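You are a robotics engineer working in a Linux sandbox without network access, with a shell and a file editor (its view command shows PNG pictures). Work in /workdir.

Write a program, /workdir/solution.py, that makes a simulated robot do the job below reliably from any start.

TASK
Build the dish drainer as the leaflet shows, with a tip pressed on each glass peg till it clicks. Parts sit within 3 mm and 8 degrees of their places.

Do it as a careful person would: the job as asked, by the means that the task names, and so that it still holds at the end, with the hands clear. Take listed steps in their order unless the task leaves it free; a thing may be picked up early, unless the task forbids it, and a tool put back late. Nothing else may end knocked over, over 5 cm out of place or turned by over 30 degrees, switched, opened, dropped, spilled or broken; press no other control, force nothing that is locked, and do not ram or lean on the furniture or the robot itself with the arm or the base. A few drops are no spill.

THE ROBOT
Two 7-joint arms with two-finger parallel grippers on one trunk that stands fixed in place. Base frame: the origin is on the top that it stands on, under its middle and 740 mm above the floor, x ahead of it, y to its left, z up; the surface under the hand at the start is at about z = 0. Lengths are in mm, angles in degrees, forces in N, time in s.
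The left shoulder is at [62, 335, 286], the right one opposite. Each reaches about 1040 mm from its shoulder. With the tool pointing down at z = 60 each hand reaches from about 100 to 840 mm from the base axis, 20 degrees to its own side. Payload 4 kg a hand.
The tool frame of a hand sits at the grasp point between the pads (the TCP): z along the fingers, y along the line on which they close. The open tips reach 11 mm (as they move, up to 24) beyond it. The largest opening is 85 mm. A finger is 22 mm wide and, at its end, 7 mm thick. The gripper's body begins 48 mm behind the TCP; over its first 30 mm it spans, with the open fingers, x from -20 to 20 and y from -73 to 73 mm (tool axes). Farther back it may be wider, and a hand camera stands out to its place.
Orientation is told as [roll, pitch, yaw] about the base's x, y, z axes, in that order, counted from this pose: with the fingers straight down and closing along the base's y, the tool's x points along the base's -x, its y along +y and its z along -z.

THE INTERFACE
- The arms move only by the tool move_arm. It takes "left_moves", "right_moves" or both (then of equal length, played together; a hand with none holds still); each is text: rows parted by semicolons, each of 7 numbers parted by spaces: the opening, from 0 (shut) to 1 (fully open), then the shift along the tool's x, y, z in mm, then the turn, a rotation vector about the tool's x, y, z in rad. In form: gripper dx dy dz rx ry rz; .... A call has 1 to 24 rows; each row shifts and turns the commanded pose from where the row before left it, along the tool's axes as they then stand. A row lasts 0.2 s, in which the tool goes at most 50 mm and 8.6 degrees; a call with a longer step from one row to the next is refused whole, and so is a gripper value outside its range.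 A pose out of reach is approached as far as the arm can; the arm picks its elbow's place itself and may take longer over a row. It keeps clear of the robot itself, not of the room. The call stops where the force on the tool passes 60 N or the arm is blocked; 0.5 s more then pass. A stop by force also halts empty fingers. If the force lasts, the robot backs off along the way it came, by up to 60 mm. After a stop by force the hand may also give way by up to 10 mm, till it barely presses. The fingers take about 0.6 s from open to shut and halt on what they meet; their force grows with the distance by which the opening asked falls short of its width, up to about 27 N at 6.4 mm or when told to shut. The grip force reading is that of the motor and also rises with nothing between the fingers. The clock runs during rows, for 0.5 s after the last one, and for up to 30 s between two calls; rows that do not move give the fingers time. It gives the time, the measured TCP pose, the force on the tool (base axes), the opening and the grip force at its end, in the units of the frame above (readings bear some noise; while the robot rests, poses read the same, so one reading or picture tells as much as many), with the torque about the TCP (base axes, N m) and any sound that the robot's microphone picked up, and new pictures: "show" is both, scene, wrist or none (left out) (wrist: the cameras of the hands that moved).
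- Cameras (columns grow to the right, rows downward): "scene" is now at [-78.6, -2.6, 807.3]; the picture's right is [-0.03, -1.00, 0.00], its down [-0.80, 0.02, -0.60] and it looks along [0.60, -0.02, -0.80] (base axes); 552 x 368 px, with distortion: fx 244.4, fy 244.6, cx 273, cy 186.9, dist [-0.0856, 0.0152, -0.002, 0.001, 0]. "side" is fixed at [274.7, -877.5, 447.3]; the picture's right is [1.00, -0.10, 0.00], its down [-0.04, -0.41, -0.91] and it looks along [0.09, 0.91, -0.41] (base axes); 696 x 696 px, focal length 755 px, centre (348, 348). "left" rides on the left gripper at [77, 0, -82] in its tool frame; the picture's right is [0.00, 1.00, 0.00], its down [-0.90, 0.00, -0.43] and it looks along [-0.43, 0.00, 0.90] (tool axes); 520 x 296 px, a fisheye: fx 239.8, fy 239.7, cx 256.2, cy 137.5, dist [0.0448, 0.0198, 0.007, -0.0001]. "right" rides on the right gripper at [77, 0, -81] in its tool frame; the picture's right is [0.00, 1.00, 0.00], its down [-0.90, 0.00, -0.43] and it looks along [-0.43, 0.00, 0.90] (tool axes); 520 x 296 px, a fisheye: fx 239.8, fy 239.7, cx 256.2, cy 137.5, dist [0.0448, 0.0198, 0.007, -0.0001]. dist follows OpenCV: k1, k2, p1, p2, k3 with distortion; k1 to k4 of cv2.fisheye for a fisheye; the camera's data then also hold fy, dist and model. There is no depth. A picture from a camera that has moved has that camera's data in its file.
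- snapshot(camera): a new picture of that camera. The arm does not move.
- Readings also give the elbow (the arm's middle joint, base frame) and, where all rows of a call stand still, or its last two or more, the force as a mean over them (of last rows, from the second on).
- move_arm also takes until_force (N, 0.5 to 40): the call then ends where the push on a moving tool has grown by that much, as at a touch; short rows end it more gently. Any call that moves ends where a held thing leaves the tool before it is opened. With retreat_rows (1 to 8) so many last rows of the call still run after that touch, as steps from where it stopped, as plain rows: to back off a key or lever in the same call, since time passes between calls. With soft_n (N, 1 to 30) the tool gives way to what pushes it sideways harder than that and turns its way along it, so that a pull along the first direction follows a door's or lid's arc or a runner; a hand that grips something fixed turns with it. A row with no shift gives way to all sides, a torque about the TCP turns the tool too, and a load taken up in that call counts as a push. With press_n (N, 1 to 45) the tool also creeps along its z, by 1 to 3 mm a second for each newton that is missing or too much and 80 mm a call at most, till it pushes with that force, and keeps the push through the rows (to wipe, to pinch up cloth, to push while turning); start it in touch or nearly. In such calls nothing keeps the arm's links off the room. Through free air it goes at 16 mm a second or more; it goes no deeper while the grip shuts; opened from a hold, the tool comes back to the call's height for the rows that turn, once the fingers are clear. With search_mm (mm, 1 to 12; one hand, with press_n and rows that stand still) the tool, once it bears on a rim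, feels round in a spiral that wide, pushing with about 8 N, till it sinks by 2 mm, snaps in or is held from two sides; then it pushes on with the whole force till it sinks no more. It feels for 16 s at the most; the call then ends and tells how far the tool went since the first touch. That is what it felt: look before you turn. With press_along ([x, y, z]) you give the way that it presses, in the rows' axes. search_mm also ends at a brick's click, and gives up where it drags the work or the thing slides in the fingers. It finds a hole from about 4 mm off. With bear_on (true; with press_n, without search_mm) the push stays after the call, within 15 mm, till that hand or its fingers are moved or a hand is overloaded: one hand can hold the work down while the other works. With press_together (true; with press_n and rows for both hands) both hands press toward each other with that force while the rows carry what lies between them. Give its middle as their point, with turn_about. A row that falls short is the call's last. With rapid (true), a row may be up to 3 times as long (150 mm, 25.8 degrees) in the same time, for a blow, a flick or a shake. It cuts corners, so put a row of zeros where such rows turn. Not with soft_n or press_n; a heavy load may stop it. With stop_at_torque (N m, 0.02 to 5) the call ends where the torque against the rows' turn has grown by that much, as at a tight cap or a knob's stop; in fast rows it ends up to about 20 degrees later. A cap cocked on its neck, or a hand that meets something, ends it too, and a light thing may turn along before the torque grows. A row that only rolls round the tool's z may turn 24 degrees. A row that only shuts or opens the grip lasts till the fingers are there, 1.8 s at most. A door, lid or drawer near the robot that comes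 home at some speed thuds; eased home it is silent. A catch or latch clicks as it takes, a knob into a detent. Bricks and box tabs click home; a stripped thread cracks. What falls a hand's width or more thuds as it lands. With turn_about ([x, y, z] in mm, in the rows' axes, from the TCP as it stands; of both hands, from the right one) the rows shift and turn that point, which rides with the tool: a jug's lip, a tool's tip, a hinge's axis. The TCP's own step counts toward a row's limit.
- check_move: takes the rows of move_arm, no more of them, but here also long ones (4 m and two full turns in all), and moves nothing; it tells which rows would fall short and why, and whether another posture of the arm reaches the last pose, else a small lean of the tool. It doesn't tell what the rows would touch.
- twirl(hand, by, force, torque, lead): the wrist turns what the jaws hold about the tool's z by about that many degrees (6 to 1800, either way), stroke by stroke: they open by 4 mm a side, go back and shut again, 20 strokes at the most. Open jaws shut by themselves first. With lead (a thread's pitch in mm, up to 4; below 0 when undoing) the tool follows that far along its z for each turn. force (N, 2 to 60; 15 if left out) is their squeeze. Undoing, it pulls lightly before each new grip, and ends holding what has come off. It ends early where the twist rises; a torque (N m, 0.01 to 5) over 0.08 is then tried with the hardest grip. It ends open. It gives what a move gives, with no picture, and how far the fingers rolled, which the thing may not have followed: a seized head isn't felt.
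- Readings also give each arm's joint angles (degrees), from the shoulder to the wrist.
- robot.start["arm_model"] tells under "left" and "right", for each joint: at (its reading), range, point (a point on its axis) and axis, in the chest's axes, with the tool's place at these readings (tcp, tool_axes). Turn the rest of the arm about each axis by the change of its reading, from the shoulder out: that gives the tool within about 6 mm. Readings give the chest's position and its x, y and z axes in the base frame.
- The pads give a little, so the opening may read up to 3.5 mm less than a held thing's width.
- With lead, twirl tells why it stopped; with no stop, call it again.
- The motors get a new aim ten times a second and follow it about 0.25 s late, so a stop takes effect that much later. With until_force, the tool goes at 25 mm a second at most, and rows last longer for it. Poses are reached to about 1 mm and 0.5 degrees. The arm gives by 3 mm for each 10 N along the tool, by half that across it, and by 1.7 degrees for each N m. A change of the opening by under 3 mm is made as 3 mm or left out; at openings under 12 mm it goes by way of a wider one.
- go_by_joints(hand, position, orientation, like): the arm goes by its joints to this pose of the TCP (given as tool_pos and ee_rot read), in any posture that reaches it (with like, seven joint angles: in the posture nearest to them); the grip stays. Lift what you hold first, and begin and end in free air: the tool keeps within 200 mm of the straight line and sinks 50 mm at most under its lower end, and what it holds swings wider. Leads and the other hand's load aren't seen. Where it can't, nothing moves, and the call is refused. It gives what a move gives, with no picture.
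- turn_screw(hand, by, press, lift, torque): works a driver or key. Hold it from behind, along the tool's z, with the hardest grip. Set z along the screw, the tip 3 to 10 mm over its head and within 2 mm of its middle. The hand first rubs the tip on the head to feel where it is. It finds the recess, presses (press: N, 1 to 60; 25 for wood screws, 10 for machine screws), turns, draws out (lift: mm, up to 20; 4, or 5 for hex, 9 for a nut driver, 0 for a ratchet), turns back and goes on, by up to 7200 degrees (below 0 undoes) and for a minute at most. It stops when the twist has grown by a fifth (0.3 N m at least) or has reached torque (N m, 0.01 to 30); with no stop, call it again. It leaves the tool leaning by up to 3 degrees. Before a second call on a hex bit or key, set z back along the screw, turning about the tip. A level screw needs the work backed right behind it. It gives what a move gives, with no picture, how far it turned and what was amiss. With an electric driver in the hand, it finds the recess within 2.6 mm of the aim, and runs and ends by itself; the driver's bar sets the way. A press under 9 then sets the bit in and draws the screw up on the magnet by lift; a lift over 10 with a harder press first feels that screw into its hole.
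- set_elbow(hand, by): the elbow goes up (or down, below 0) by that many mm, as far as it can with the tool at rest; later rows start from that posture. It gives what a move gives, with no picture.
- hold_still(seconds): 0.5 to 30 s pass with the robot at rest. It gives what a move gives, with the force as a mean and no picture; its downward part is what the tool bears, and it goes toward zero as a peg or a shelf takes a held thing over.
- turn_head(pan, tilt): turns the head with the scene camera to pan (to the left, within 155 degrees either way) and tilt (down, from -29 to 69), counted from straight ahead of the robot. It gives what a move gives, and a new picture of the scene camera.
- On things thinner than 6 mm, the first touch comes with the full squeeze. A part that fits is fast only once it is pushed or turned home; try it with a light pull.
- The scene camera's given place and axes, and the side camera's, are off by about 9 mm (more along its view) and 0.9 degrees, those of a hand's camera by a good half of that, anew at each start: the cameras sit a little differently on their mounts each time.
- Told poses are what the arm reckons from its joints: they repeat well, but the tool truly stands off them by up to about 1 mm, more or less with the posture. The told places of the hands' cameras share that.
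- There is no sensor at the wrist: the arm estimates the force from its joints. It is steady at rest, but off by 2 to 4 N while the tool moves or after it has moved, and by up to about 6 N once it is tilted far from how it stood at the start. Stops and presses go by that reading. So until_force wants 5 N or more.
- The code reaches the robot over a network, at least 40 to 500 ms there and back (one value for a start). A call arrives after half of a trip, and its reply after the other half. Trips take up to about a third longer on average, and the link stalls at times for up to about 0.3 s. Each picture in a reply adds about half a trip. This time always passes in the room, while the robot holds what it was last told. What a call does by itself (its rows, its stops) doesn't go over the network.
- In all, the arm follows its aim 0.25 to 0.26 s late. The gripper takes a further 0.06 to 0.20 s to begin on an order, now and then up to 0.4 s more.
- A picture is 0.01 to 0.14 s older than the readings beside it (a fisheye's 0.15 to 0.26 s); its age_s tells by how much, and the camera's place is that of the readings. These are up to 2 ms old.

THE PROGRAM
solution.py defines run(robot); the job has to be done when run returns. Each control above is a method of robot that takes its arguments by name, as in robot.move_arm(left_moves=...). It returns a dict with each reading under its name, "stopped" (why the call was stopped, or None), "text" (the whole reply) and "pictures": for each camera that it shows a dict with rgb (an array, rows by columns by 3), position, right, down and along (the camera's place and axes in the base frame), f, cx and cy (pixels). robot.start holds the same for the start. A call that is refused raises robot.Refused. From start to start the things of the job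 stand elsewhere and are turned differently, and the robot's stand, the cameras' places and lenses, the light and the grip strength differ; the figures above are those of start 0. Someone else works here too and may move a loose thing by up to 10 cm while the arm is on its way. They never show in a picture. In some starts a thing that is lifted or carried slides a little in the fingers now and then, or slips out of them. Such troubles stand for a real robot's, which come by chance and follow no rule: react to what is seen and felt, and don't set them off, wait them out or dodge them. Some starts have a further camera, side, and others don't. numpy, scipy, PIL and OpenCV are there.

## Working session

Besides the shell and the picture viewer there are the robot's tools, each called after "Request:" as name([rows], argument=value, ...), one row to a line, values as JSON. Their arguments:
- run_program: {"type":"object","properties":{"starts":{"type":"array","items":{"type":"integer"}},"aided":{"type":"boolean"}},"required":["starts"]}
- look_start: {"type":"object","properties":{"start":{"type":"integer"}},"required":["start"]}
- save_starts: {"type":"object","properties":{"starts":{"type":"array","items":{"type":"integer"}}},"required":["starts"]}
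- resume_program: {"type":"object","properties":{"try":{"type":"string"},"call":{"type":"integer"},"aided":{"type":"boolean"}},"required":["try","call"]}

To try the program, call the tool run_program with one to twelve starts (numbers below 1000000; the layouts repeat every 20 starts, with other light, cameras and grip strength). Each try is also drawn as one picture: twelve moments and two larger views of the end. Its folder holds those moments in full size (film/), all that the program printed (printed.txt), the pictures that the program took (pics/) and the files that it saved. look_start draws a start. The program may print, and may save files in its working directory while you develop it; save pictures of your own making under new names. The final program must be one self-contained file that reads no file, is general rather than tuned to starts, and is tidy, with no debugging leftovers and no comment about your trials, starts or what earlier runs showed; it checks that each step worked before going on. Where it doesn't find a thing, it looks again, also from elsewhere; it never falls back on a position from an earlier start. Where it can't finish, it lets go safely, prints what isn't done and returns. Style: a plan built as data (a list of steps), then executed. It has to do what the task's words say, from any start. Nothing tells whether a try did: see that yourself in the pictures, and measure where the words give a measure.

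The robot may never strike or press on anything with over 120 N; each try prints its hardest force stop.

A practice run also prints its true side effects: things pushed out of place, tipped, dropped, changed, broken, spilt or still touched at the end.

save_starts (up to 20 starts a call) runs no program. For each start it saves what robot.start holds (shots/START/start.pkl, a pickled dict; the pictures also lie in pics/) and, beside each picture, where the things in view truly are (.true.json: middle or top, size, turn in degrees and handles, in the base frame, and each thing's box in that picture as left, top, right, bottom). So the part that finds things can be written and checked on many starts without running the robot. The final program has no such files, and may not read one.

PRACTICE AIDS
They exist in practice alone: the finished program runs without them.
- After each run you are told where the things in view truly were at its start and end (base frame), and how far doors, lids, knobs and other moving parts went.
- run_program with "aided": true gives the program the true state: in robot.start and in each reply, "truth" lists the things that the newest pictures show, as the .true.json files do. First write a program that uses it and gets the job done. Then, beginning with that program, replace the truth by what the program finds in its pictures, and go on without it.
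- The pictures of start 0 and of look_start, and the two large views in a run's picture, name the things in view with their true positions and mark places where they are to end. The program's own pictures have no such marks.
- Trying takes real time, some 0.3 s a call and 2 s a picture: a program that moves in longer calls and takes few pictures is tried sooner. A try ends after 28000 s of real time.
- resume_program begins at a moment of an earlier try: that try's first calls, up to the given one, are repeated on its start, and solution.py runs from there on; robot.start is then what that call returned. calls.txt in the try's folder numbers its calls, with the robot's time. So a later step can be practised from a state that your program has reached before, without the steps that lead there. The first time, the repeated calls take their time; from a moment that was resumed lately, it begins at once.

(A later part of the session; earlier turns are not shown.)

```bash
cd /workdir; cat src/e_scene.py
```

```text
# ---------------------------------------------------------------- what is where

SKY = np.array([0, 0, 1e5])
CLOSE, IN_RANGE, IN_SIGHT = 230.0, 400.0, 560.0
PRESENT, CLEAR_LEAD = 0.5, 0.25
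Hint = namedtuple("Hint", "spot colour weight")


def hinged(T, about, mm, degrees):
    """A chain of frames for a pose, whose first frame is free about another pose."""
    return [Frame(about, mm, degrees), Frame(inverse(about) @ T)]


def ground_under(points, solids):
    """The height of the topmost solid at each point's place."""
    rays = unit(points * (1, 1, 0) - SKY)
    return (SKY[2] + solids.cast(SKY, rays)[0] * rays[:, 2]).clip(0, 130)


def settled(kind, rest, T, solids):
    """The pose in which a part comes to lie on the solids near this one, on that side, leaning if it must."""
    middle, heading = carry(T, kind.middle), T[:3, :3] @ rest[0, :3]
    T = pose(middle, axes_along(Z, heading)) @ rest
    points = carry(T, kind.hull) - middle
    core = carry(T, kind.hull.clip(kind.hull.min(0) + 2.5, kind.hull.max(0) - 2.5))
    need = ground_under(core, solids) - (points + middle)[:, 2]
    lean = (-0.3, 0.3) if kind.size > 50 else (0, 0)
    lift, a, b = linprog([1, 0, 0], -np.column_stack([np.ones(len(points)), points[:, :2]]), -need,
                         bounds=[(None, None), lean, lean]).x
    return shift(*middle + lift * Z) @ from_twist([0, 0, 0, b, -a, 0]) @ shift(*-middle) @ T


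def tally(hits):
    """What speaks for a pose: its confirmed edges, less something for those that were looked for."""
    return hits.sum() - len(hits) / 3


def level_grid(xs, ys, z, step):
    return np.stack(np.meshgrid(np.arange(*xs, step), np.arange(*ys, step), [z], indexing="ij"), -1)[:, :, 0] * 1.0


def match_kit(view, hiding, step=6):
    """The kit's rough pose from its look from above, and how well that matches."""
    def signs(rgb):
        rgb = rgb + 8.0
        return np.float32(np.stack([2 * np.log(rgb[..., 2] / rgb[..., 0]).clip(-0.7, 0.3),
                                    np.log(rgb.mean(-1)).clip(4.3, 6)], -1))

    spots = level_grid((-210, 150), (-460, 460), TRAY_FLOOR, step)
    pattern = signs(expected_colours(Model.joined([KIT, TABLE]), SKY, unit(spots - SKY).reshape(-1, 3)))
    pattern = ((pattern - pattern.mean(0)) / pattern.std(0)).reshape(*spots.shape[:2], 2)
    area, eye = level_grid((-300, 1000), (-1000, 1000), TRAY_FLOOR, step), view.T[:3, 3]
    pixels = view.pixels(area)
    shown = view.inside(pixels) & (hiding.cast(eye, unit(area - eye).reshape(-1, 3))[1] < 0).reshape(area.shape[:2])
    seen = signs(view.colours(pixels))
    seen = np.float32((seen - seen[shown].mean(0)) / seen[shown].std(0) * shown[..., None])
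    found = []
    for yaw in range(-45, 46, 3):
        cells = np.float32((carry(turn(Z, yaw), area) - area[0, 0]) / step)
        turned = cv2.remap(seen, cells[..., 1], cells[..., 0], cv2.INTER_LINEAR)
        scores = cv2.matchTemplate(turned, pattern, cv2.TM_CCORR)
        place = area[np.unravel_index(scores.argmax(), scores.shape)] - spots[0, 0]
        found.append((scores.max(), turn(Z, yaw) @ shift(*place)))
    return max(found, key=lambda pair: pair[0])[1]


class Part:
    """One part. Its chain ends in its pose, and the first frame tells how freely that may be set right.
    Its lead tells by how much this pose has beaten others in the views so far."""

    def __init__(self, kind, chain, seen_from=0.0, standing=False, slot=None):
        self.kind, self.chain, self.seen_from, self.standing, self.slot = kind, chain, seen_from, standing, slot
        self.lead, self.inspected, self.fast, self.home = float(standing), False, False, False

    @classmethod
    def lying(cls, kind, T, view=None, play=1):
        middle, lean = carry(T, kind.middle), 0.5 * play
        return cls(kind, hinged(T, shift(*middle), (8, 8, 0.3 * play), (lean, lean, 15)),
                   np.linalg.norm(middle - view.T[:3, 3]) if view else np.inf)

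    @classmethod
    def in_stand(cls, kind, T):
        degrees = {PEG: (1, 1, 0.1), HOOP: (2.5, 0.3, 0.5), DIVIDER: (0.4, 2, 1.5)}[kind]
        return cls(kind, hinged(T, T, (1.5, 1.5, 0.3), degrees), standing=True)

    @classmethod
    def in_slot(cls, slot, T, play=0.2):
        degrees = {PEG: 1, TIP: 1.5, HOOP: (2.5, 0.3, 0.3), DIVIDER: (0.5, 1.5, 1)}.get(slot.kind, 0.3)
        aside = 2 if slot.clicks else 0.5
        chain = hinged(T, T, (aside, aside, play), np.multiply(degrees, max(play / 2, 1)))
        return cls(slot.kind, chain, standing=True, slot=slot)

    @classmethod
    def held(cls, kind, T, grasp, play=1):
        """A part between the fingers; its chain starts at the tool."""
        pinch = shift(z=finger_end(grasp.width) - 10)
        swing = 1.5 * (min(play, 1) if kind is TIP else play)
        return cls(kind, hinged(T, pinch, (1.2 * play, 0.3, 0.7 * play), (grasp.play, swing, 0.5)))

    @property
    def T(self):
        return chained(self.chain)

    @property
    def middle(self):
        return carry(self.T, self.kind.middle)

    @property
    def body(self):
        return Body(self.kind.model, self.chain)

    def lies_at(self, T, mm, degrees):
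        return (np.linalg.norm(self.middle - carry(T, self.kind.middle)) < mm
                and gap_between(self.kind.nearest(self.T, T), T)[1] < degrees)


class Scene:
    """The kit, the parts, and whatever else was seen on the table."""

    def __init__(self, rig):
        self.rig, self.kit, self.parts = rig, None, []
        self.clutter, self.hints, self.misses, self.lost_near = np.zeros((0, 4)), [], [], None

    def forget(self, part):
        self.parts.remove(part)
        self.lost_near = part.middle

    def loose(self, kind=None):
        return [part for part in self.parts if part.slot is None and kind in (None, part.kind)]

    def missing(self):
        """The kinds of which not all parts are accounted for."""
        known = [part.kind for part in self.parts + [arm.load for arm in self.rig.arms if arm.load]]
        return [kind for kind in KINDS if known.count(kind) < kind.count]

    def stocked(self, kinds=KINDS):
        """The parts that come in stands, as they are when none has been taken."""
        return [Part.in_stand(kind, self.kit.T @ shift(*xy, MAT_TOP)) for kind in kinds for xy in STANDS.get(kind, ())]

    def vacant(self, parts):
        """Those of these parts in whose place none stands yet."""
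        return [part for part in parts
                if not any(other.kind is part.kind and other.lies_at(part.T, 15, 30) for other in self.parts)]

    def niches(self, kind):
        """A part of this kind for each vacant stand or slot that it may have dropped into."""
        return self.vacant(self.stocked([kind]) + [Part.in_slot(slot, self.goal(slot), 3) for slot in PLAN
                                                   if slot.kind is kind and all(map(self.fitted, slot.hosts))])

    def supports(self, without=()):
        """What a part can lie on."""
        return Model.joined([KIT.at(self.kit.T), TABLE.at(self.kit.T)] + [
            part.kind.model.at(part.T) for part in self.parts if part.slot and part not in without])

    def obstacles(self, without=(), apart_from=None):
        return Model.joined(
            [KIT.at(self.kit.T), TABLE.at(self.kit.T), ROOM.at(self.kit.T), TRUNK]
            + ([as_solids(self.clutter)] if len(self.clutter) else [])
            + [arm.kin.column() for arm in self.rig.arms if arm is not apart_from]
            + [part.kind.model.at(part.T) for part in self.parts if part not in without])

    def sight(self, view, bodies):
        """These bodies in a view, with all else that it shows."""
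        others = [Body(model, [self.kit]) for model in (TRAY, BOARD, TABLE, ROOM)] + [Body(TRUNK, [])]
        others += [part.body for part in self.parts] + view.robot
        return Sight(view, bodies, [other for other in others if not any(
            other.model is body.model and other.chain[-1:] == body.chain[-1:] for body in bodies)])

    def refine(self, part, views, reaches=(5, 3, 2)):
        return fit([self.sight(view, [part.body]) for view in views], part.chain[:1], reaches, 2.0)

    def locate(self, view, hosts=()):
        """Sets right where a view was taken from, by the tray and its rails, and how these parts stand in it."""
        rails = [part for part in self.parts if part.home and part.kind is RAIL and part not in hosts]
        bodies = [Body(UNFENCED_TRAY, [self.kit])] + [part.body for part in (*hosts, *rails)]
        fit([self.sight(view, bodies)], view.chain[:1] + [host.chain[0] for host in hosts], (6, 3, 2), 2.0)

    def shown(self, view, part, points):
        """Which of these points of a part nothing else hides from a view."""
        eye = view.T[:3, 3]
        distance = placed(self.sight(view, [part.body]).others).cast(eye, unit(points - eye))[0]
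        return view.inside(view.pixels(points), 1) & (distance > np.linalg.norm(points - eye, axis=1) - 4)

    def visible(self, view, part):
        return self.shown(view, part, carry(part.T, part.kind.hull)).mean()

    def check_pot(self, view):
        """Gives up the pot's place if a view, however far or partial, shows other colours there."""
        for part in self.loose(POT):
            points = part.middle + 0.65 * (carry(part.T, POT.skin[:, :3]) - part.middle)
            red, green, _ = view.colours(view.pixels(points)).T
            if np.mean(self.shown(view, part, points) & (green + 3 < 1.05 * red)) > 0.22:
                self.forget(part)

    def misfit(self, part, views):
        """How far, in mm and degrees, the views show a part to be from its seat; None if they do not show it."""
        goal = self.goal(part.slot)
        for start in (part.T, goal @ shift(z=part.slot.depth / 2), goal @ shift(z=part.slot.depth)):
            trial = Part.in_slot(part.slot, start, 4)
            trial.chain[-1] = part.chain[-1]
            if agreement(self.refine(trial, views), 1.2) > PRESENT:
                part.chain[0] = trial.chain[0]
                off = twist_of(inverse(goal) @ part.kind.nearest(part.T, goal))
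                return carry(from_twist(off), part.kind.foot)[:, 2].max(), np.degrees(np.hypot(*off[3:5]))
        return None

    def confirm(self, part, view, least=PRESENT):
        """Fits a part to the view if that shows it where it is thought to be. A hoop has much play in its holes."""
        frame, before = part.chain[0], part.chain[0].T
        for reaches in [(5, 3, 2)] + [(14, 9, 5, 3, 2)] * (part.kind is HOOP):
            share = agreement(self.refine(part, [view], reaches), 1.2)
            if share > least and not (part.standing and gap_between(frame.expected, frame.T)[1] > 12):
                return True
            frame.T = before
        return False

    def fitted(self, name):
        return next((part for part in self.parts if part.slot and part.slot.name == name), None)

    def goal(self, slot):
        """Where a slot's part belongs, going by the tray and by the parts that take it."""
        T = self.kit.T @ slot.place
        if not slot.hosts:
            return T
        hosts, points = [self.fitted(name) for name in slot.hosts], carry(T, slot.kind.hull)
        due = [self.kit.T @ host.slot.place for host in hosts]
        moved = np.array([carry(host.kind.nearest(host.T, D) @ inverse(D), points) for host, D in zip(hosts, due)])
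        nearest = np.argmin([host.kind.model.at(D).clearance(points) for host, D in zip(hosts, due)], 0)
        moved = moved[nearest, np.arange(len(points))]
        spin = Rotation.align_vectors(moved - moved.mean(0), points - points.mean(0))[0].as_matrix()
        return pose(moved.mean(0), spin) @ shift(*-points.mean(0)) @ T

    def update(self, view, study=None):
        """Checks the parts that lie about against a view, and finds missing ones. Doubtful ones are studied afresh."""
        self.check_pot(view)
        for part in self.loose():
            distance, before = np.linalg.norm(part.middle - view.T[:3, 3]), part.chain[0].T
            if part is not study and (part.standing or distance > IN_RANGE or self.visible(view, part) < 0.75):
                continue
            if not self.confirm(part, view):
                self.forget(part)
            elif not part.standing and (part is study or part.lead < CLEAR_LEAD and distance < CLOSE):
                self.restudy(part, view)
            elif distance > part.seen_from > 0:
                part.chain[0].T = before
        for kind in self.missing():
            for part in self.niches(kind):
                if (kind in self.missing() and np.linalg.norm(part.middle - view.T[:3, 3]) < IN_RANGE
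                        and self.visible(view, part) > 0.45 and self.confirm(part, view, 0.65)):
                    self.parts.append(part)
        if self.missing():
            self.discover(view)

    def restudy(self, part, view):
        """Weighs a part's pose against the other ways in which it might lie there."""
        self.parts.remove(part)
        ground = Ground(view, placed(self.sight(view, []).others))
        evidence = ground.evidence(part.kind.colour)
        around = cv2.dilate(np.uint8(ground.silhouette(part.kind, part.T)), np.ones((21, 21)))
        patch = ground.largest_patch(evidence * around)[0]
        part.seen_from = np.linalg.norm(part.middle - view.T[:3, 3])
        best = None if patch is None else self.explain(Matcher(ground, evidence, patch), [part.kind], part)
        self.parts.append(best or part)

    def discover(self, view):
        """Adds the parts that explain the view's stray patches of colour; notes patches that want a better look."""
        ground = Ground(view, placed(self.sight(view, []).others))
        self.note_clutter(ground)
        for colour in (TEAL, BAMBOO, CREAM):
            evidence = ground.evidence(colour)
            for _ in range(8 if colour == TEAL else 4):
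                kinds = [kind for kind in self.missing() if kind.colour == colour]
                patch, area, spot = ground.largest_patch(evidence) if kinds else (None, 0, None)
                if area < (70 if colour == TEAL else 450):
                    break
                kinds = [kind for kind in kinds if area < 1.5 * kind.size ** 2]
                in_range = np.linalg.norm(spot - view.T[:3, 3]) < IN_RANGE
                part = in_range and self.explain(Matcher(ground, evidence, patch), kinds)
                if part:
                    self.parts.append(part)
                    patch = cv2.dilate(np.uint8(ground.silhouette(part.kind, part.T)), np.ones((5, 5))) > 0
                elif kinds:
                    self.hints.append(Hint(spot, colour, min(area / 200 if colour == TEAL else area / 2000, 1)))
                evidence[patch] = 0

    def candidates(self, matcher, kinds):
        """Parts fitted to a patch in the ways that its outline suggests: lying on the supports and,
        if that does not fit well, propped on something unknown."""
        view, supports = matcher.view, self.supports()
        guesses = sorted(((score, kind, rest, T) for kind in kinds for rest in kind.rests
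                          for score, T in matcher.guesses(kind, rest, supports)), key=lambda guess: -guess[0])
        lying, hoops = {}, []
        for score, kind, rest, T in guesses[:8]:
            if score < max(0.65 * guesses[0][0], 0.25 * matcher.evidence[matcher.patch].sum()):
                break
            if self.shown(view, Part(kind, [Frame(T)]), carry(T, kind.tinted)).mean() > 0.7:
                hoops += [T] * (kind is HOOP)
                lying.update([self.lay(kind, rest, T, view, supports)])
            elif not lying:
                break
        if not lying or any(hits.sum() > 0.8 * max(len(hits), 12) for hits in lying.values()):
            return list(lying)
        starts = [(part.kind, part.T) for part in lying if part.kind is not HOOP]
        starts += [(HOOP, start) for T in hoops[:1] for start in self.swung(T, view, supports)]
        least = max(tally(hits) + 0.15 * len(hits) + 10 for hits in lying.values())
        propped = [self.prop(kind, T, view, supports) for kind, T in starts]
        return list(lying) + [part for part, hits in propped if tally(hits) > least]

    def explain(self, matcher, kinds, former=None):
        """The part that best accounts for a patch, or None. One that was there before has a head start."""
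        tried = []
        for part in [former] * bool(former) + self.candidates(matcher, kinds):
            hits = self.refine(part, [matcher.view], (2,))[0].confirmed()
            likeness = matcher.likeness(part)
            if part is former or hits.sum() > PRESENT * max(len(hits), 12) and likeness > 0:
                tried.append((part, likeness, hits))
        if not tried:
            return None
        many = min(max(len(hits) for *_, hits in tried) + 1, 120)
        first = tried[0][0]
        weight = min(1, (CLOSE / first.seen_from) ** 2) * self.visible(matcher.view, first) ** 3
        ratings = {part: weight * (likeness + 0.4 * (2 * hits.sum() - len(hits)) / many)
                   + (min(former.lead, CLEAR_LEAD) if former and part.lies_at(former.T, 5, 25) else 0)
                   for part, likeness, hits in tried}
        best = max(ratings, key=ratings.get)
        rivals = [rating for part, rating in ratings.items()
                  if not (part.kind is best.kind and part.lies_at(best.T, 5, 25))]
        best.inspected = bool(former) and former.inspected
        best.lead = ratings[best] - max(rivals + [0.5 * weight])
        return best

    def lay(self, kind, rest, T, view, supports):
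        """A part fitted to a view as it lies on the supports, and which of its edges are confirmed."""
        for reaches in ((6, 4), (2,)):
            part = Part.lying(kind, settled(kind, rest, T, supports), view)
            hits, T = self.refine(part, [view], reaches)[0].confirmed(), part.T
        return part, hits

    def prop(self, kind, T, view, supports):
        """The same for a part that may lean and stand at any height, but not inside the supports."""
        part = Part.lying(kind, T, view, play=12)
        self.refine(part, [view], (8, 5, 3, 2))
        sunk = max(-supports.clearance(carry(part.T, kind.hull)).min(), 0)
        part = Part.lying(kind, shift(*sunk * unit(view.T[:3, 3] - part.middle)) @ part.T, view, play=2)
        return part, self.refine(part, [view], (2,))[0].confirmed()

    def swung(self, T, view, supports):
        """A hoop's colour tells only where its sleeve is. These are the likeliest poses of its legs about that."""
        level = pose(carry(T, (0, 0, HOOP_BAR)), axes_along(Z, T[:3, 0]))
        sleeves = [Frame(level @ turn(Y, tilt), 20, (0.1, 20, 20)) for tilt in (0, 22, -22)]
        shares = [agreement(fit([self.sight(view, [Body(SLEEVE, [sleeve])])], [sleeve], (10, 6, 3, 2), 2.0), 0.6)
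                  for sleeve in sleeves]
        if max(shares) < 0.6:
            return []
        poses = [sleeves[np.argmax(shares)].T @ turn(X, roll) @ shift(z=-HOOP_BAR) for roll in range(0, 360, 8)]
        parts = [Part.lying(HOOP, T, play=6) for T in poses if supports.clearance(carry(T, HOOP.hull)).min() > -8]
        parts.sort(key=lambda part: -tally(self.refine(part, [view], (5,))[0].confirmed(1.5)))
        return [part.T for part in parts[:2]]

    def note_clutter(self, ground):
        """Things that are no part of the kit, told by their red, become obstacles."""
        row, column = np.nonzero(ground.shrunk(ground.evidence(RED) > 0, 3))
        if len(row):
            spots = ground.view.on_level(np.column_stack([column, row]), 16)
            self.clutter = balls_round(thinned(np.vstack([self.clutter[:, :3], spots]), 25), 20)


class Ground:
    """What a view shows where it should show the bare tray, board or table, or at least nothing teal."""

    def __init__(self, view, scene):
        self.view = view
        pixels = np.stack(np.meshgrid(*(np.arange(1, n + 2, 3) for n in view.size)), -1)
        distance, index, _ = scene.cast(view.T[:3, 3], view.rays(pixels).reshape(-1, 3))
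        self.distance, index = (cv2.resize(np.float32(layer.reshape(pixels.shape[:2])), None, fx=3, fy=3,
                                           interpolation=cv2.INTER_NEAREST)[:view.size[1], :view.size[0]]
                                for layer in (distance, index))
        tray, kit = len(TRAY.kind), len(KIT.kind)
        red, green, _ = scene.colour[np.int32(index)].transpose(2, 0, 1)
        self.open = self.shrunk((index >= 0) & (red > np.maximum(green - 10, 40)), 5) & (self.distance < IN_SIGHT)
        self.bare = self.shrunk(index <= kit, 5) & self.open
        self.tray, self.rim = (~self.shrunk(~where, 5) for where in ((index >= 0) & (index < tray), index == tray))
        self.mat, self.table = index == tray + 1, ~self.shrunk(index != kit, 5)
        self.red, self.green, self.blue = np.log(view.smooth + 6).transpose(2, 0, 1)

    @staticmethod
    def shrunk(mask, size):
        return cv2.erode(np.uint8(mask), np.ones((size, size))) > 0

    @staticmethod
    def excess(values, where, usual, spread):
        """By how much the values stand out from those round about on a surface."""
        level = usual
        for limit in (4 * spread, spread):
            weight = np.float32(where & (abs(values - level) < limit))
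            total, count = (cv2.blur(cv2.blur(layer, (45, 45)), (45, 45)) for layer in (values * weight, weight))
            level = (total + 0.01 * usual) / (count + 0.01)
        return values - level

    def drilled(self):
        """Above zero round small dark holes on the table, by which a rail shows where its colour does not."""
        ring = cv2.circle(np.zeros((13, 13), np.uint8), (6, 6), 6, 1)
        holes = (cv2.erode(self.green, ring) - self.green > 0.45) & self.table & self.bare
        if not holes.any():
            return -1.0
        radius = int(9 * self.view.focal[0] / np.median(self.distance[holes]))
        disc = cv2.getStructuringElement(cv2.MORPH_ELLIPSE, (2 * radius + 1,) * 2)
        return np.where(cv2.erode(cv2.dilate(np.uint8(holes), disc, iterations=3), disc, iterations=2), 0.03, -1.0)

    def evidence(self, colour):
        """For each pixel, from -1 to 1, whether it has this colour; 0 where the view cannot tell."""
        yellow = self.green - self.blue
        if colour == TEAL:
            score = (self.green - self.red - 0.17) / 0.1
            beside = ~self.shrunk(~self.shrunk(score > 1, 4), 17)
            score = np.maximum(score, np.where(beside, (np.median(self.green) - 1.25 - self.green) / 0.15, -1))
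        elif colour == RED:
            score = np.minimum(self.red - self.green - 0.6, self.red - cv2.blur(self.red, (15, 15)) + 0.4) / 0.1
        else:
            over_wood = self.excess(yellow, self.table & self.bare, 0.36, 0.06)
            if colour == BAMBOO:
                score = np.where(self.table, np.maximum(over_wood - 0.075, self.drilled()), yellow - 0.33) / 0.04
                score = np.minimum(score, (self.red - self.green) / 0.05) * ~self.rim
            else:
                usual = np.median(self.green[self.mat]) if self.mat.any() else 5.0
                over_mat = self.excess(self.green, self.mat, usual, 0.12)
                score = np.where(self.table, (-over_wood - 0.14) / 0.04, (over_mat - 0.18) / 0.08)
                score = np.minimum(score, (self.red - self.green + 0.1) / 0.05) * ~self.tray
        return np.float32(score.clip(-1, 1) * (self.open if colour == TEAL else self.bare))

    def silhouette(self, kind, T):
        return outline_mask(self.view.pixels(carry(T, kind.tinted)), self.open.shape) > 0

    def largest_patch(self, evidence):
        """The largest patch that speaks for a colour: its pixels, its area in square mm and its place."""
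        solid = cv2.morphologyEx(np.uint8(evidence > 0), cv2.MORPH_OPEN, np.ones((4, 4)))
        bridged = cv2.dilate(solid, np.ones((3, 3))) | cv2.dilate(solid, np.ones((15, 15))) & self.rim
        count, labels = cv2.connectedComponents(bridged)
        labels = labels * solid
        scale = np.where(solid, self.distance / self.view.focal[0], 0)
        areas = np.bincount(labels.ravel(), scale.ravel() ** 2, count)
        if count < 2:
            return None, 0, None
        patch = labels == areas.argmax()
        return patch, areas.max(), self.view.on_level(np.argwhere(patch).mean(0)[::-1], 30)


def outline_mask(pixels, shape):
    corners = cv2.convexHull(np.int32(np.round(16 * pixels)))
    return cv2.fillConvexPoly(np.zeros(shape, np.float32), corners, 1.0, shift=4)


class Matcher:
    """Slides a part's silhouette over a patch of colour."""

    def __init__(self, ground, evidence, patch):
        self.ground, self.view, self.evidence, self.patch = ground, ground.view, evidence, patch
        pixels = np.argwhere(patch)[:, ::-1]
        self.centre, self.span = pixels.mean(0), np.ptp(pixels, axis=0).max()

    def likeness(self, part):
        """How much of the patch a part accounts for, by its colour and by light that falls mostly from above."""
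        covered = self.ground.silhouette(part.kind, part.T) & self.ground.open
        model = part.kind.model.at(part.T)
        distance, index, normal = model.cast(self.view.T[:3, 3], self.view.rays(np.argwhere(covered)[:, ::-1]))
        shown = distance < self.ground.distance[covered] + 3
        if shown.sum() < 20:
            return 0.0
        tone = model.colour[index[shown], 1] / part.kind.colour[1]
        terms = np.column_stack([tone, tone[:, None] * normal[shown], tone < 0.4])
        light = np.array([0.4, 0, 0, 0.6, 0])
        seen = self.view.smooth[covered][shown, 1]
        seen = seen / max(np.median(seen / np.maximum(terms @ light, 0.05)), 1)
        damping = len(terms) * np.diag([0.03] * 4 + [0.01])
        light += np.linalg.solve(terms.T @ terms + damping, terms.T @ (seen - terms @ light))
        misfit = np.minimum(((seen - terms @ light) / 0.2) ** 2, 1)
        return (np.where(tone < 0.4, 1, self.evidence[covered][shown]) - misfit).sum() / self.patch.sum()

    def guesses(self, kind, rest, supports):
        """The best places for a part that lies this way, each with its score."""
        tinted = carry(rest, kind.tinted)
        middle = (tinted.min(0) + tinted.max(0)) / 2
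        height = middle[2] - carry(rest, kind.hull)[:, 2].min()
        level = height + MAT_TOP
        for _ in range(2):
            level = height + min(ground_under(self.view.on_level(self.centre[None], level), supports)[0], 45)
        spot = self.view.on_level(self.centre, level)
        if self.patch.sum() < 0.3 * self.ground.silhouette(kind, shift(*spot - middle) @ rest).sum():
            return []
        per_mm = self.view.focal[0] / np.linalg.norm(spot - self.view.T[:3, 3])
        stride = max(1, int(np.ptp(tinted, axis=0).min() * per_mm / 7))
        coarse, play = cv2.blur(self.evidence, (stride, stride)), self.span // (3 * stride) + 3

        def match(yaw):
            T = shift(*spot) @ turn(Z, yaw) @ shift(*-middle) @ rest
            cells = self.view.pixels(carry(T, kind.tinted)) / stride
            low = np.floor(cells.min(0))
            size = np.int32(cells.max(0) - low) + 2
            window = np.stack(np.meshgrid(*(np.arange(-play, n + play) for n in size)), -1) + low
            scores = cv2.matchTemplate(cv2.remap(coarse, np.float32(window * stride), None, cv2.INTER_NEAREST),
                                       outline_mask(cells - low, size[::-1]), cv2.TM_CCORR)
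            slid = (np.array(np.unravel_index(scores.argmax(), scores.shape))[::-1] - play) * stride
            return scores.max() * stride ** 2, yaw, shift(*self.view.on_level(self.centre + slid, level) - spot) @ T

        on_axis = abs(rest[2, 2]) > 0.9
        if on_axis and kind.round:
            return [match(0)[::2]]
        best = max(match(yaw) for yaw in range(0, 180 if on_axis else 360, 20))
        for step in (10, 5, 2.5, 1.25)[:4 if kind.size > 50 else 1]:
            best = max(best, match(best[1] - step), match(best[1] + step))
        others = () if on_axis else (180,) if kind.size > 50 else range(60, 360, 60)
        return [best[::2]] + [match(best[1] + more)[::2] for more in others]
```

```bash
cd /workdir; cat src/j_job.py src/h_choosing.py; sed -n 1,103p src/b_models.py
```

```text
# ---------------------------------------------------------------- carrying out the plan


class Builder:
    def __init__(self, robot):
        self.rig = Rig(robot)
        self.scene = Scene(self.rig)
        self.mover = Mover(self.rig, self.scene)
        self.lookout, self.chooser, self.handler = (
            helper(self.rig, self.scene, self.mover) for helper in (Lookout, Chooser, Handler))

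    def done(self, slot):
        part = self.scene.fitted(slot.name)
        return part is not None and part.home

    def undone(self):
        return [slot for slot in PLAN if not self.done(slot)]

    def carry_out(self, slot):
        """Works on one step till it is done or has failed too often."""
        setbacks = 0
        for _ in range(24):
            if self.done(slot) or setbacks > 7 or not all(map(self.scene.fitted, slot.hosts)):
                return
            try:
                self.clear_hands()
                if not self.advance(slot):
                    return
            except Setback as setback:
                setbacks += 1
                print(f"{slot.name}: {setback}")

    def advance(self, slot):
        """Does the next thing that a step needs. False if there is nothing left to try."""
        scene, fitted = self.scene, self.scene.fitted(slot.name)
        if fitted:
            self.secure(fitted)
            return True
        goal = scene.goal(slot)
        self.lookout.glance()
        if scene.missing() and (scene.lost_near is not None or not scene.loose(slot.kind)):
            self.lookout.search(goal[:3, 3] if scene.lost_near is None else scene.lost_near)
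            return bool(scene.loose(slot.kind) or scene.fitted(slot.name))
        scene.lost_near = None
        parts = sorted(scene.loose(slot.kind), key=lambda part: np.linalg.norm(part.middle - goal[:3, 3]))
        if any(self.use([part for part in parts if part.standing == standing], slot) for standing in (False, True)):
            return True
        scene.misses, self.chooser.staged = [], []
        for part in parts:
            part.lead, part.inspected = 0, False
            scene.clutter = scene.clutter[part.kind.model.at(part.T).clearance(scene.clutter[:, :3]) > 10]
        raise Setback(f"no hand gets at a {slot.kind.name}")

    def use(self, parts, slot):
        """Fits one of these parts, or first looks at it or lays it handier. False if no hand gets at any."""
        for part in parts:
            if part.lead < CLEAR_LEAD and not part.inspected:
                self.lookout.inspect(part)
                return True
            job = self.chooser.job(part, [self.scene.goal(slot)], slot.depth, steep=slot.clicks)
            if job:
                self.handler.take(job)
                self.check(self.handler.insert(job.place, slot), job.place.arm)
                return True
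        job = parts and self.chooser.staging(parts)
        if job:
            self.handler.take(job)
            self.handler.set_down(job.place)
        return bool(job)

    def secure(self, part):
        """Sees to a part that is in its slot but not known to be home."""
        if part.slot.clicks:
            self.check(part, self.handler.press_home(part))
        else:
            part.fast = True
            self.lookout.verify(part, [])

    def check(self, part, arm):
        view = arm.look()
        self.scene.locate(view)
        self.lookout.verify(part, [view])

    def review(self):
        """Looks whether all that was fitted still sits in its place."""
        try:
            self.clear_hands()
            views = self.lookout.overview()
            for part in [part for part in self.scene.parts if part.home]:
                self.lookout.verify(part, views)
        except Setback as setback:
            print(setback)

    def clear_hands(self):
        """Puts down what a hand still holds after a setback, or notes where it was lost."""
        for arm in self.rig.arms:
            try:
                arm.check_load()
                if arm.load:
                    self.put_away(arm)
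            except Slipped:
                self.scene.lost_near, arm.load = arm.T[:3, 3] * (1, 1, 0.2), None

    def put_away(self, arm):
        """Returns a load to a stand; if that fails, lays it in a free place; if that fails, lowers it where it is."""
        kind, picked, tries = arm.load.kind, arm.job.part, arm.job.tries
        arm.job = arm.job._replace(tries=tries + 1)
        for stand in self.scene.vacant(self.scene.stocked([kind]))[-1:]:
            place = tries == 0 and self.chooser.putting(arm, [stand.T], STAND_DEPTH)
            if place:
                return self.handler.put_back(place, stand)
        goals = [goal for rest in kind.handy for goal in self.chooser.free_places(picked, rest)]
        place = tries < 2 and self.chooser.putting(arm, goals + [picked.T] * (not picked.standing), 10)
        return self.handler.set_down(place) if place else self.handler.abandon(arm)

    def finish(self):
        """Empties the hands and takes them clear."""
        for action in [self.clear_hands] * 3 + [lambda arm=arm: self.mover.park(arm) for arm in self.rig.arms]:
            try:
                action()
            except Setback as setback:
                print(setback)


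def run(robot):
    builder = Builder(robot)
    try:
        builder.lookout.prepare()
        for _ in range(3):
            for slot in builder.undone():
                builder.carry_out(slot)
            builder.review()
            if not builder.undone():
                break
    except Setback as setback:
        print(setback)
    builder.finish()
    undone = [slot.name for slot in builder.undone()]
    print("Not done: " + ", ".join(undone) if undone else "The dish drainer is built.")
# ---------------------------------------------------------------- choosing a hand and a grasp

Job = namedtuple("Job", "part grasp pick place cost tries", defaults=(0,))
STANDOFF, LIFT, HOVER, RETREAT = 45.0, 40.0, 14.0, 40.0


def workable(T):
    """Whether the fingers point downward enough and close on a fairly level line."""
    return T[2, 2] < -0.45 and abs(T[2, 1]) < 0.45


def takings(part, grasp):
    return [Option([(backed(T, STANDOFF), grasp.opening), (T, grasp.opening), (T, grasp.width),
                    (raised(T, LIFT), grasp.width)], 3 * abs(T[2, 1]))
            for T in (part.T @ symmetry @ grasp.T for symmetry in part.kind.symmetries) if workable(T)]


def puttings(kind, goals, depth, tool, grasp):
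    """The ways to the goals for a part that is held with the tool at this pose in its frame."""
    return [Option([(raised(T, depth + HOVER), grasp.width), (T, grasp.width), (T, grasp.opening),
                    (backed(T, RETREAT), grasp.opening)], 3 * abs(T[2, 1]))
            for T in (goal @ symmetry @ tool for goal in goals for symmetry in kind.symmetries) if workable(T)]


class Chooser:
    def __init__(self, rig, scene, mover):
        self.rig, self.scene, self.mover = rig, scene, mover
        self.staged = []

    def missed(self, T):
        """Whether a grasp like this one has failed lately."""
        return any(np.linalg.norm(T[:3, 3] - miss[:3, 3]) < 8 and T[:3, 2] @ miss[:3, 2] > 0.98
                   and abs(T[:3, 1] @ miss[:3, 1]) > 0.93 for miss in self.scene.misses[-3:])

    def job(self, part, goals, depth, steep=False):
        """The cheapest way to take a part, if need be from nearly over its top, and bring it to one of the goals."""
        best, solids = None, self.scene.obstacles(without=[part])
        for grasp in (grasp for grasp in part.kind.grasps if not steep or grasp.T[2, 2] < -0.85):
            if best and grasp.cost > best.grasp.cost + 0.25 * best.cost - 0.2:
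                break
            takes, puts = takings(part, grasp), puttings(part.kind, goals, depth, grasp.T, grasp)
            takes = puts and roomy([take for take in takes if not self.missed(take.path[1][0])], solids)
            puts = takes and roomy(puts, solids)
            for arm in self.rig.arms if puts else ():
                pick = self.mover.reach(arm, takes, arm.joints)
                place = pick and self.mover.reach(arm, puts, pick.joints[-1])
                if place:
                    cost = grasp.cost + pick.cost + place.cost + self.mover.changeover(arm)
                    if best is None or cost < best.cost:
                        best = Job(part, grasp, pick, place, cost)
        return best

    def putting(self, arm, goals, depth):
        """The cheapest way to bring what an arm already holds to one of the goals, or None."""
        puts = puttings(arm.load.kind, goals, depth, inverse(arm.load.T), arm.job.grasp)
        return self.mover.reach(arm, roomy(puts, self.scene.obstacles()), arm.joints)

    def free_places(self, part, rest):
        """A few poses near the tray's middle where a part has room to lie this way, and to be taken again."""
        kind, solids = part.kind, self.scene.obstacles(without=[part])
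        hull, margins = carry(rest, kind.hull), level_grid((-14, 15), (-14, 15), 0, 7).reshape(-1, 3)
        outline = thinned((thinned(hull * (1, 1, 0), 4)[:, None] + margins).reshape(-1, 3), 3)
        spots = sorted(level_grid((-280, 70), (-378, 380), 0, 30).reshape(-1, 3),
                       key=lambda spot: np.linalg.norm(spot - (-30, RAIL_Y, 0)))
        yaws = [0] if kind.round and abs(rest[2, 2]) > 0.9 else [90, 270, 0, 180]

        def free():
            for spot, yaw in itertools.product(spots, yaws):
                T = self.scene.kit.T @ shift(*spot) @ turn(Z, yaw)
                if np.linalg.norm(T[:2, 3] - part.middle[:2]) > 25 and self.level(carry(T, outline), solids):
                    T[2, 3] = ground_under(T[None, :3, 3], solids)[0] - hull[:, 2].min()
                    yield T @ rest

        return list(itertools.islice((T for T in itertools.islice(free(), 40) if self.can_right(kind, T, solids)), 6))

    @staticmethod
    def level(outline, solids):
        grounds = (ground_under(points, solids) for points in (outline[::20], outline))
        return all(np.ptp(ground) < 1.5 and ground.max() < TRAY_FLOOR + 2 for ground in grounds)

    def can_right(self, kind, T, solids):
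        """Whether a part at this pose stands upright, or could be taken so as to turn it toward that."""
        righted = UPRIGHT if T[2, 2] > -0.5 else turn(Y, 90)
        grasps = [grasp for grasp in kind.grasps
                  if any(workable(righted @ symmetry @ grasp.T) for symmetry in kind.symmetries)]
        takes = (roomy(takings(Part.lying(kind, T), grasp), solids, 0.3) for grasp in grasps)
        return T[2, 2] > 0.9 or any(self.mover.reach(arm, options, arm.joints)
                                    for options in itertools.islice(filter(None, takes), 3) for arm in self.rig.arms)

    def staging(self, parts):
        """A way to set one of the parts down as, or else where, it is easier to take; or None."""
        for rest, part in itertools.product(parts[0].kind.handy, parts):
            moved_before = any(np.linalg.norm(part.middle[:2] - spot) < 20 for spot in self.staged)
            if not moved_before or rest[2, 2] > part.T[2, 2] + 0.5:
                job = self.job(part, self.free_places(part, rest), 0)
                if job:
                    self.staged.append(carry(job.place.path[1][0] @ inverse(job.grasp.T), part.kind.middle)[:2])
                    return job
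        return None
# ---------------------------------------------------------------- the kit, the room and the hands

CREAM, MAT, SLATE, WOOD = (222, 220, 208), (116, 119, 131), (72, 72, 78), (178, 140, 96)
TEAL, DEEP_TEAL, BAMBOO, STEEL = (42, 138, 134), (22, 78, 78), (205, 155, 80), (150, 145, 140)
HOLE, SHADE, BLACK, RED = (45, 38, 30), (95, 94, 86), (32, 31, 30), (170, 50, 45)
UNKNOWN = (np.nan,) * 3

# The kit's frame lies on the table under the tray's middle, x toward the leaflet.
MAT_TOP, TRAY_FLOOR, SOCKET_TOP, PIN_TOP, FENCE_TOP = 11.0, 21.0, 42.0, 35.0, 34.4
BOARD_X, BOARD_Y, TRAY_X, TRAY_Y = (-174, 118), (-418, 418), 108, 156
SOCKETS = [(78, 64 * k) for k in (2, 1, 0, -1, -2)]
RAIL_XS, RAIL_Y, PIN_SPAN = (20, -80), 42, 96
POT_XY = (-30, -112)
HOOP_HOLES = [31 * (k - 2.5) for k in range(6)]
PEG_STANDS = [(77.5, -200 - 47 * k) for k in range(5)]
HOOP_STANDS = [(29.5, 212 + 34 * k) for k in range(6)]
DIVIDER_STAND = (-27.5, -345)

UNFENCED_TRAY = Model.of(
    [box((-TRAY_X, TRAY_X), (-TRAY_Y, TRAY_Y), (MAT_TOP, TRAY_FLOOR), CREAM)]
    + fence(0, 0, TRAY_X, TRAY_Y, 3.7, (TRAY_FLOOR, 28.3), CREAM)
    + [post(x, y, (TRAY_FLOOR, SOCKET_TOP), 10.7, CREAM) for x, y in SOCKETS]
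    + [mouth((x, y, SOCKET_TOP), Z, 6.1, SHADE) for x, y in SOCKETS]
    + [post(x, RAIL_Y + s * PIN_SPAN, (TRAY_FLOOR, PIN_TOP), 3.7, CREAM) for x in RAIL_XS for s in (-1, 1)])
TRAY = Model.joined([UNFENCED_TRAY, Model.of(fence(*POT_XY, 48.85, 31.85, 3.2, (TRAY_FLOOR, FENCE_TOP), CREAM))])
BOARD = Model.of(
    [box(BOARD_X, BOARD_Y, (0, MAT_TOP - 1), WOOD),
     box(np.add(BOARD_X, (2, -2)), np.add(BOARD_Y, (2, -2)), (MAT_TOP - 1, MAT_TOP), MAT)]
    + [post(x, y, (MAT_TOP, 29), 12.6, SLATE) for x, y in PEG_STANDS]
    + [box((x - 9, x + 9), (194, 402), (MAT_TOP, 31), SLATE) for x in (-20.5, 79.5)]
    + [box(DIVIDER_STAND[0] + s * np.array([2.4, 12]), DIVIDER_STAND[1] + np.array([-25.6, 25.6]), (MAT_TOP, 31), SLATE)
       for s in (-1, 1)])
KIT = Model.joined([TRAY, BOARD])
TABLE_X, TABLE_Y = (-430, 360), (-720, 720)
TABLE = Model.of([box(TABLE_X, TABLE_Y, (-40, 0), WOOD)])
ROOM = Model.joined([
    Model.of([box((365, 600), (-1500, 1500), (-40, 1500), UNKNOWN),
              box((-1500, 600), (725, 900), (-40, 1500), UNKNOWN),
              box((-50, 600), (-1500, -740), (-40, 700), UNKNOWN),
              box((325, 400), (-218, 218), (0, 245), UNKNOWN), box((200, 330), (-218, 218), (0, 55), UNKNOWN)]),
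    Model.of([box((0, 318), (-218, 218), (-12, 0), UNKNOWN)]).at(shift(149) @ turn(Y, -54))])
TRUNK = Model.of([post(0, 0, (0, 85), 50, UNKNOWN), box((-90, 72), (-28, 28), (60, 114), UNKNOWN),
                  rod((0, 0, 100), (-130, 0, 700), 25, UNKNOWN), ball((-110, 0, 790), (70, 70, 70), UNKNOWN)])

FULL_OPENING = 85.0


def finger_end(opening):
    """How far the fingers reach beyond the TCP at this opening."""
    return 24.0 - 57.15 + np.sqrt(57.15 ** 2 - (opening / 2 - 5.3) ** 2)


def finger_model(opening):
    """The two pads as the hand's camera sees them."""
    end, y = finger_end(opening), opening / 2
    return Model.of([box((-10.8, 8.7), (s * y, s * (y + 7.6)), (end - 37, end), BLACK) for s in (-1, 1)])


def hand_mask(opening):
    """What else of the hand hides things from a camera."""
    end, y = finger_end(opening), opening / 2
    return Model.of([box((-21, 21), (-62, 62), (-140, -52), UNKNOWN)]
                    + [box((-8, 8), (s * (y + 7), s * (y + 16)), (end - 45, end - 7), UNKNOWN) for s in (-1, 1)]
                    + [box((-21, 21), (s * max(y - 6, 4), s * (y + 42)), (-60, end - 39), UNKNOWN) for s in (-1, 1)])


def hand_balls(opening):
    """The hand as rows of x, y, z, radius in the tool's frame: the fingers, and the rest."""
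    end, y = finger_end(opening), opening / 2
    finger = ([(x, y + 3.6, end - z, 3.6) for x in (-7.4, 0, 7.4) for z in (3.6, 10, 18, 26, 34)]
              + [(x, y + out, end, 0) for x in (-11, 11) for out in (0, 7.2)]
              + [(0, y + 7, end - 11, 5), (0, y + 8, end - 19, 6), (0, y + 9, end - 28, 6.5)])
    link = ([(x, y + 13, end - 47, 11) for x in (-7, 7)]
            + [(0, y + 22, end - 52, 12), (0, 21 + 0.6 * y, -58, 19), (0, 36 + 0.5 * y, -62, 16),
               (0, 49 + 0.12 * y, -66 - 0.5 * y, 14), (0, 30, -92, 20)])
    body = ([(0, 0, -68, 20), (0, 0, -105, 40), (0, 0, -140, 41), (0, 0, -180, 42), (0, 0, -220, 44), (0, 0, -260, 46),
             (88, 0, -94, 21), (60, 0, -108, 12), (-48, 0, -100, 19), (-48, 0, -124, 19)]
            + [(56, side, -164, 24) for side in (-28, 0, 28)])
    mirror = (1, -1, 1, 1)
    return np.vstack([finger, np.multiply(finger, mirror)]), np.vstack([link, np.multiply(link, mirror), body])


# ---------------------------------------------------------------- the parts, each upright with its foot at z = 0

HOOP_BAR = 92
SLEEVE = Model.of([rod((-31.5, 0, 0), (31.5, 0, 0), 6, TEAL)])
HOOP_WIRE = [(50, 0, 0), (50, 0, 80), (46.5, 0, 88.5), (38, 0, HOOP_BAR), (31.5, 0, HOOP_BAR)]
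HOOP_SIDE = Model.of([rod(start, end, 2.3, STEEL) for start, end in zip(HOOP_WIRE, HOOP_WIRE[1:])])
PEG_MODEL = Model.of([post(0, 0, (0, 88.4), 5.85, BAMBOO), post(0, 0, (88.4, 97.6), 3.9, BAMBOO)])
TIP_MODEL = Model.of([post(0, 0, (0, 15), 8.4, TEAL), ball((0, 0, 15), (8.39, 8.39, 5.3), TEAL),
                      mouth((0, 0, 0), -Z, 4.2, (8, 25, 25))])
RAIL_MODEL = Model.of([box((-12.1, 12.1), (-106, 106), (0, 22), BAMBOO)]
                      + [mouth((0, y, 22), Z, 2.45, HOLE) for y in HOOP_HOLES]
                      + [mouth((0, s * PIN_SPAN, z), n, 3.9, HOLE) for s in (-1, 1) for z, n in ((22, Z), (0, -Z))])
HOOP_MODEL = Model.joined([SLEEVE.at(shift(z=HOOP_BAR)), HOOP_SIDE, HOOP_SIDE.at(turn(Z, 180))])
POT_MODEL = Model.of(fence(0, 0, 45, 28, 2.5, (0, 77.6), TEAL, 6)
                     + fence(0, 0, 42.5, 25.5, 0.2, (4, 77.4), DEEP_TEAL, 3.5)
                     + [box((-42.5, 42.5), (-25.5, 25.5), zs, colour)
                        for zs, colour in (((0, 1), TEAL), ((1, 4), np.multiply(DEEP_TEAL, 0.7)))]
                     + [box((s * 2.65, s * 4.75), (t * 25.5, t * 21.1), zs, colour) for s in (-1, 1) for t in (-1, 1)
                        for zs, colour in (((4, 75.9), DEEP_TEAL), ((75.9, 76), TEAL))])
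DIVIDER_MODEL = Model.of([box((-5.85, 5.85), (-17.6, 17.6), (76, 94), CREAM),
                          box((-1.85, 1.85), (-24.2, 24.2), (0, 76), CREAM)])
```

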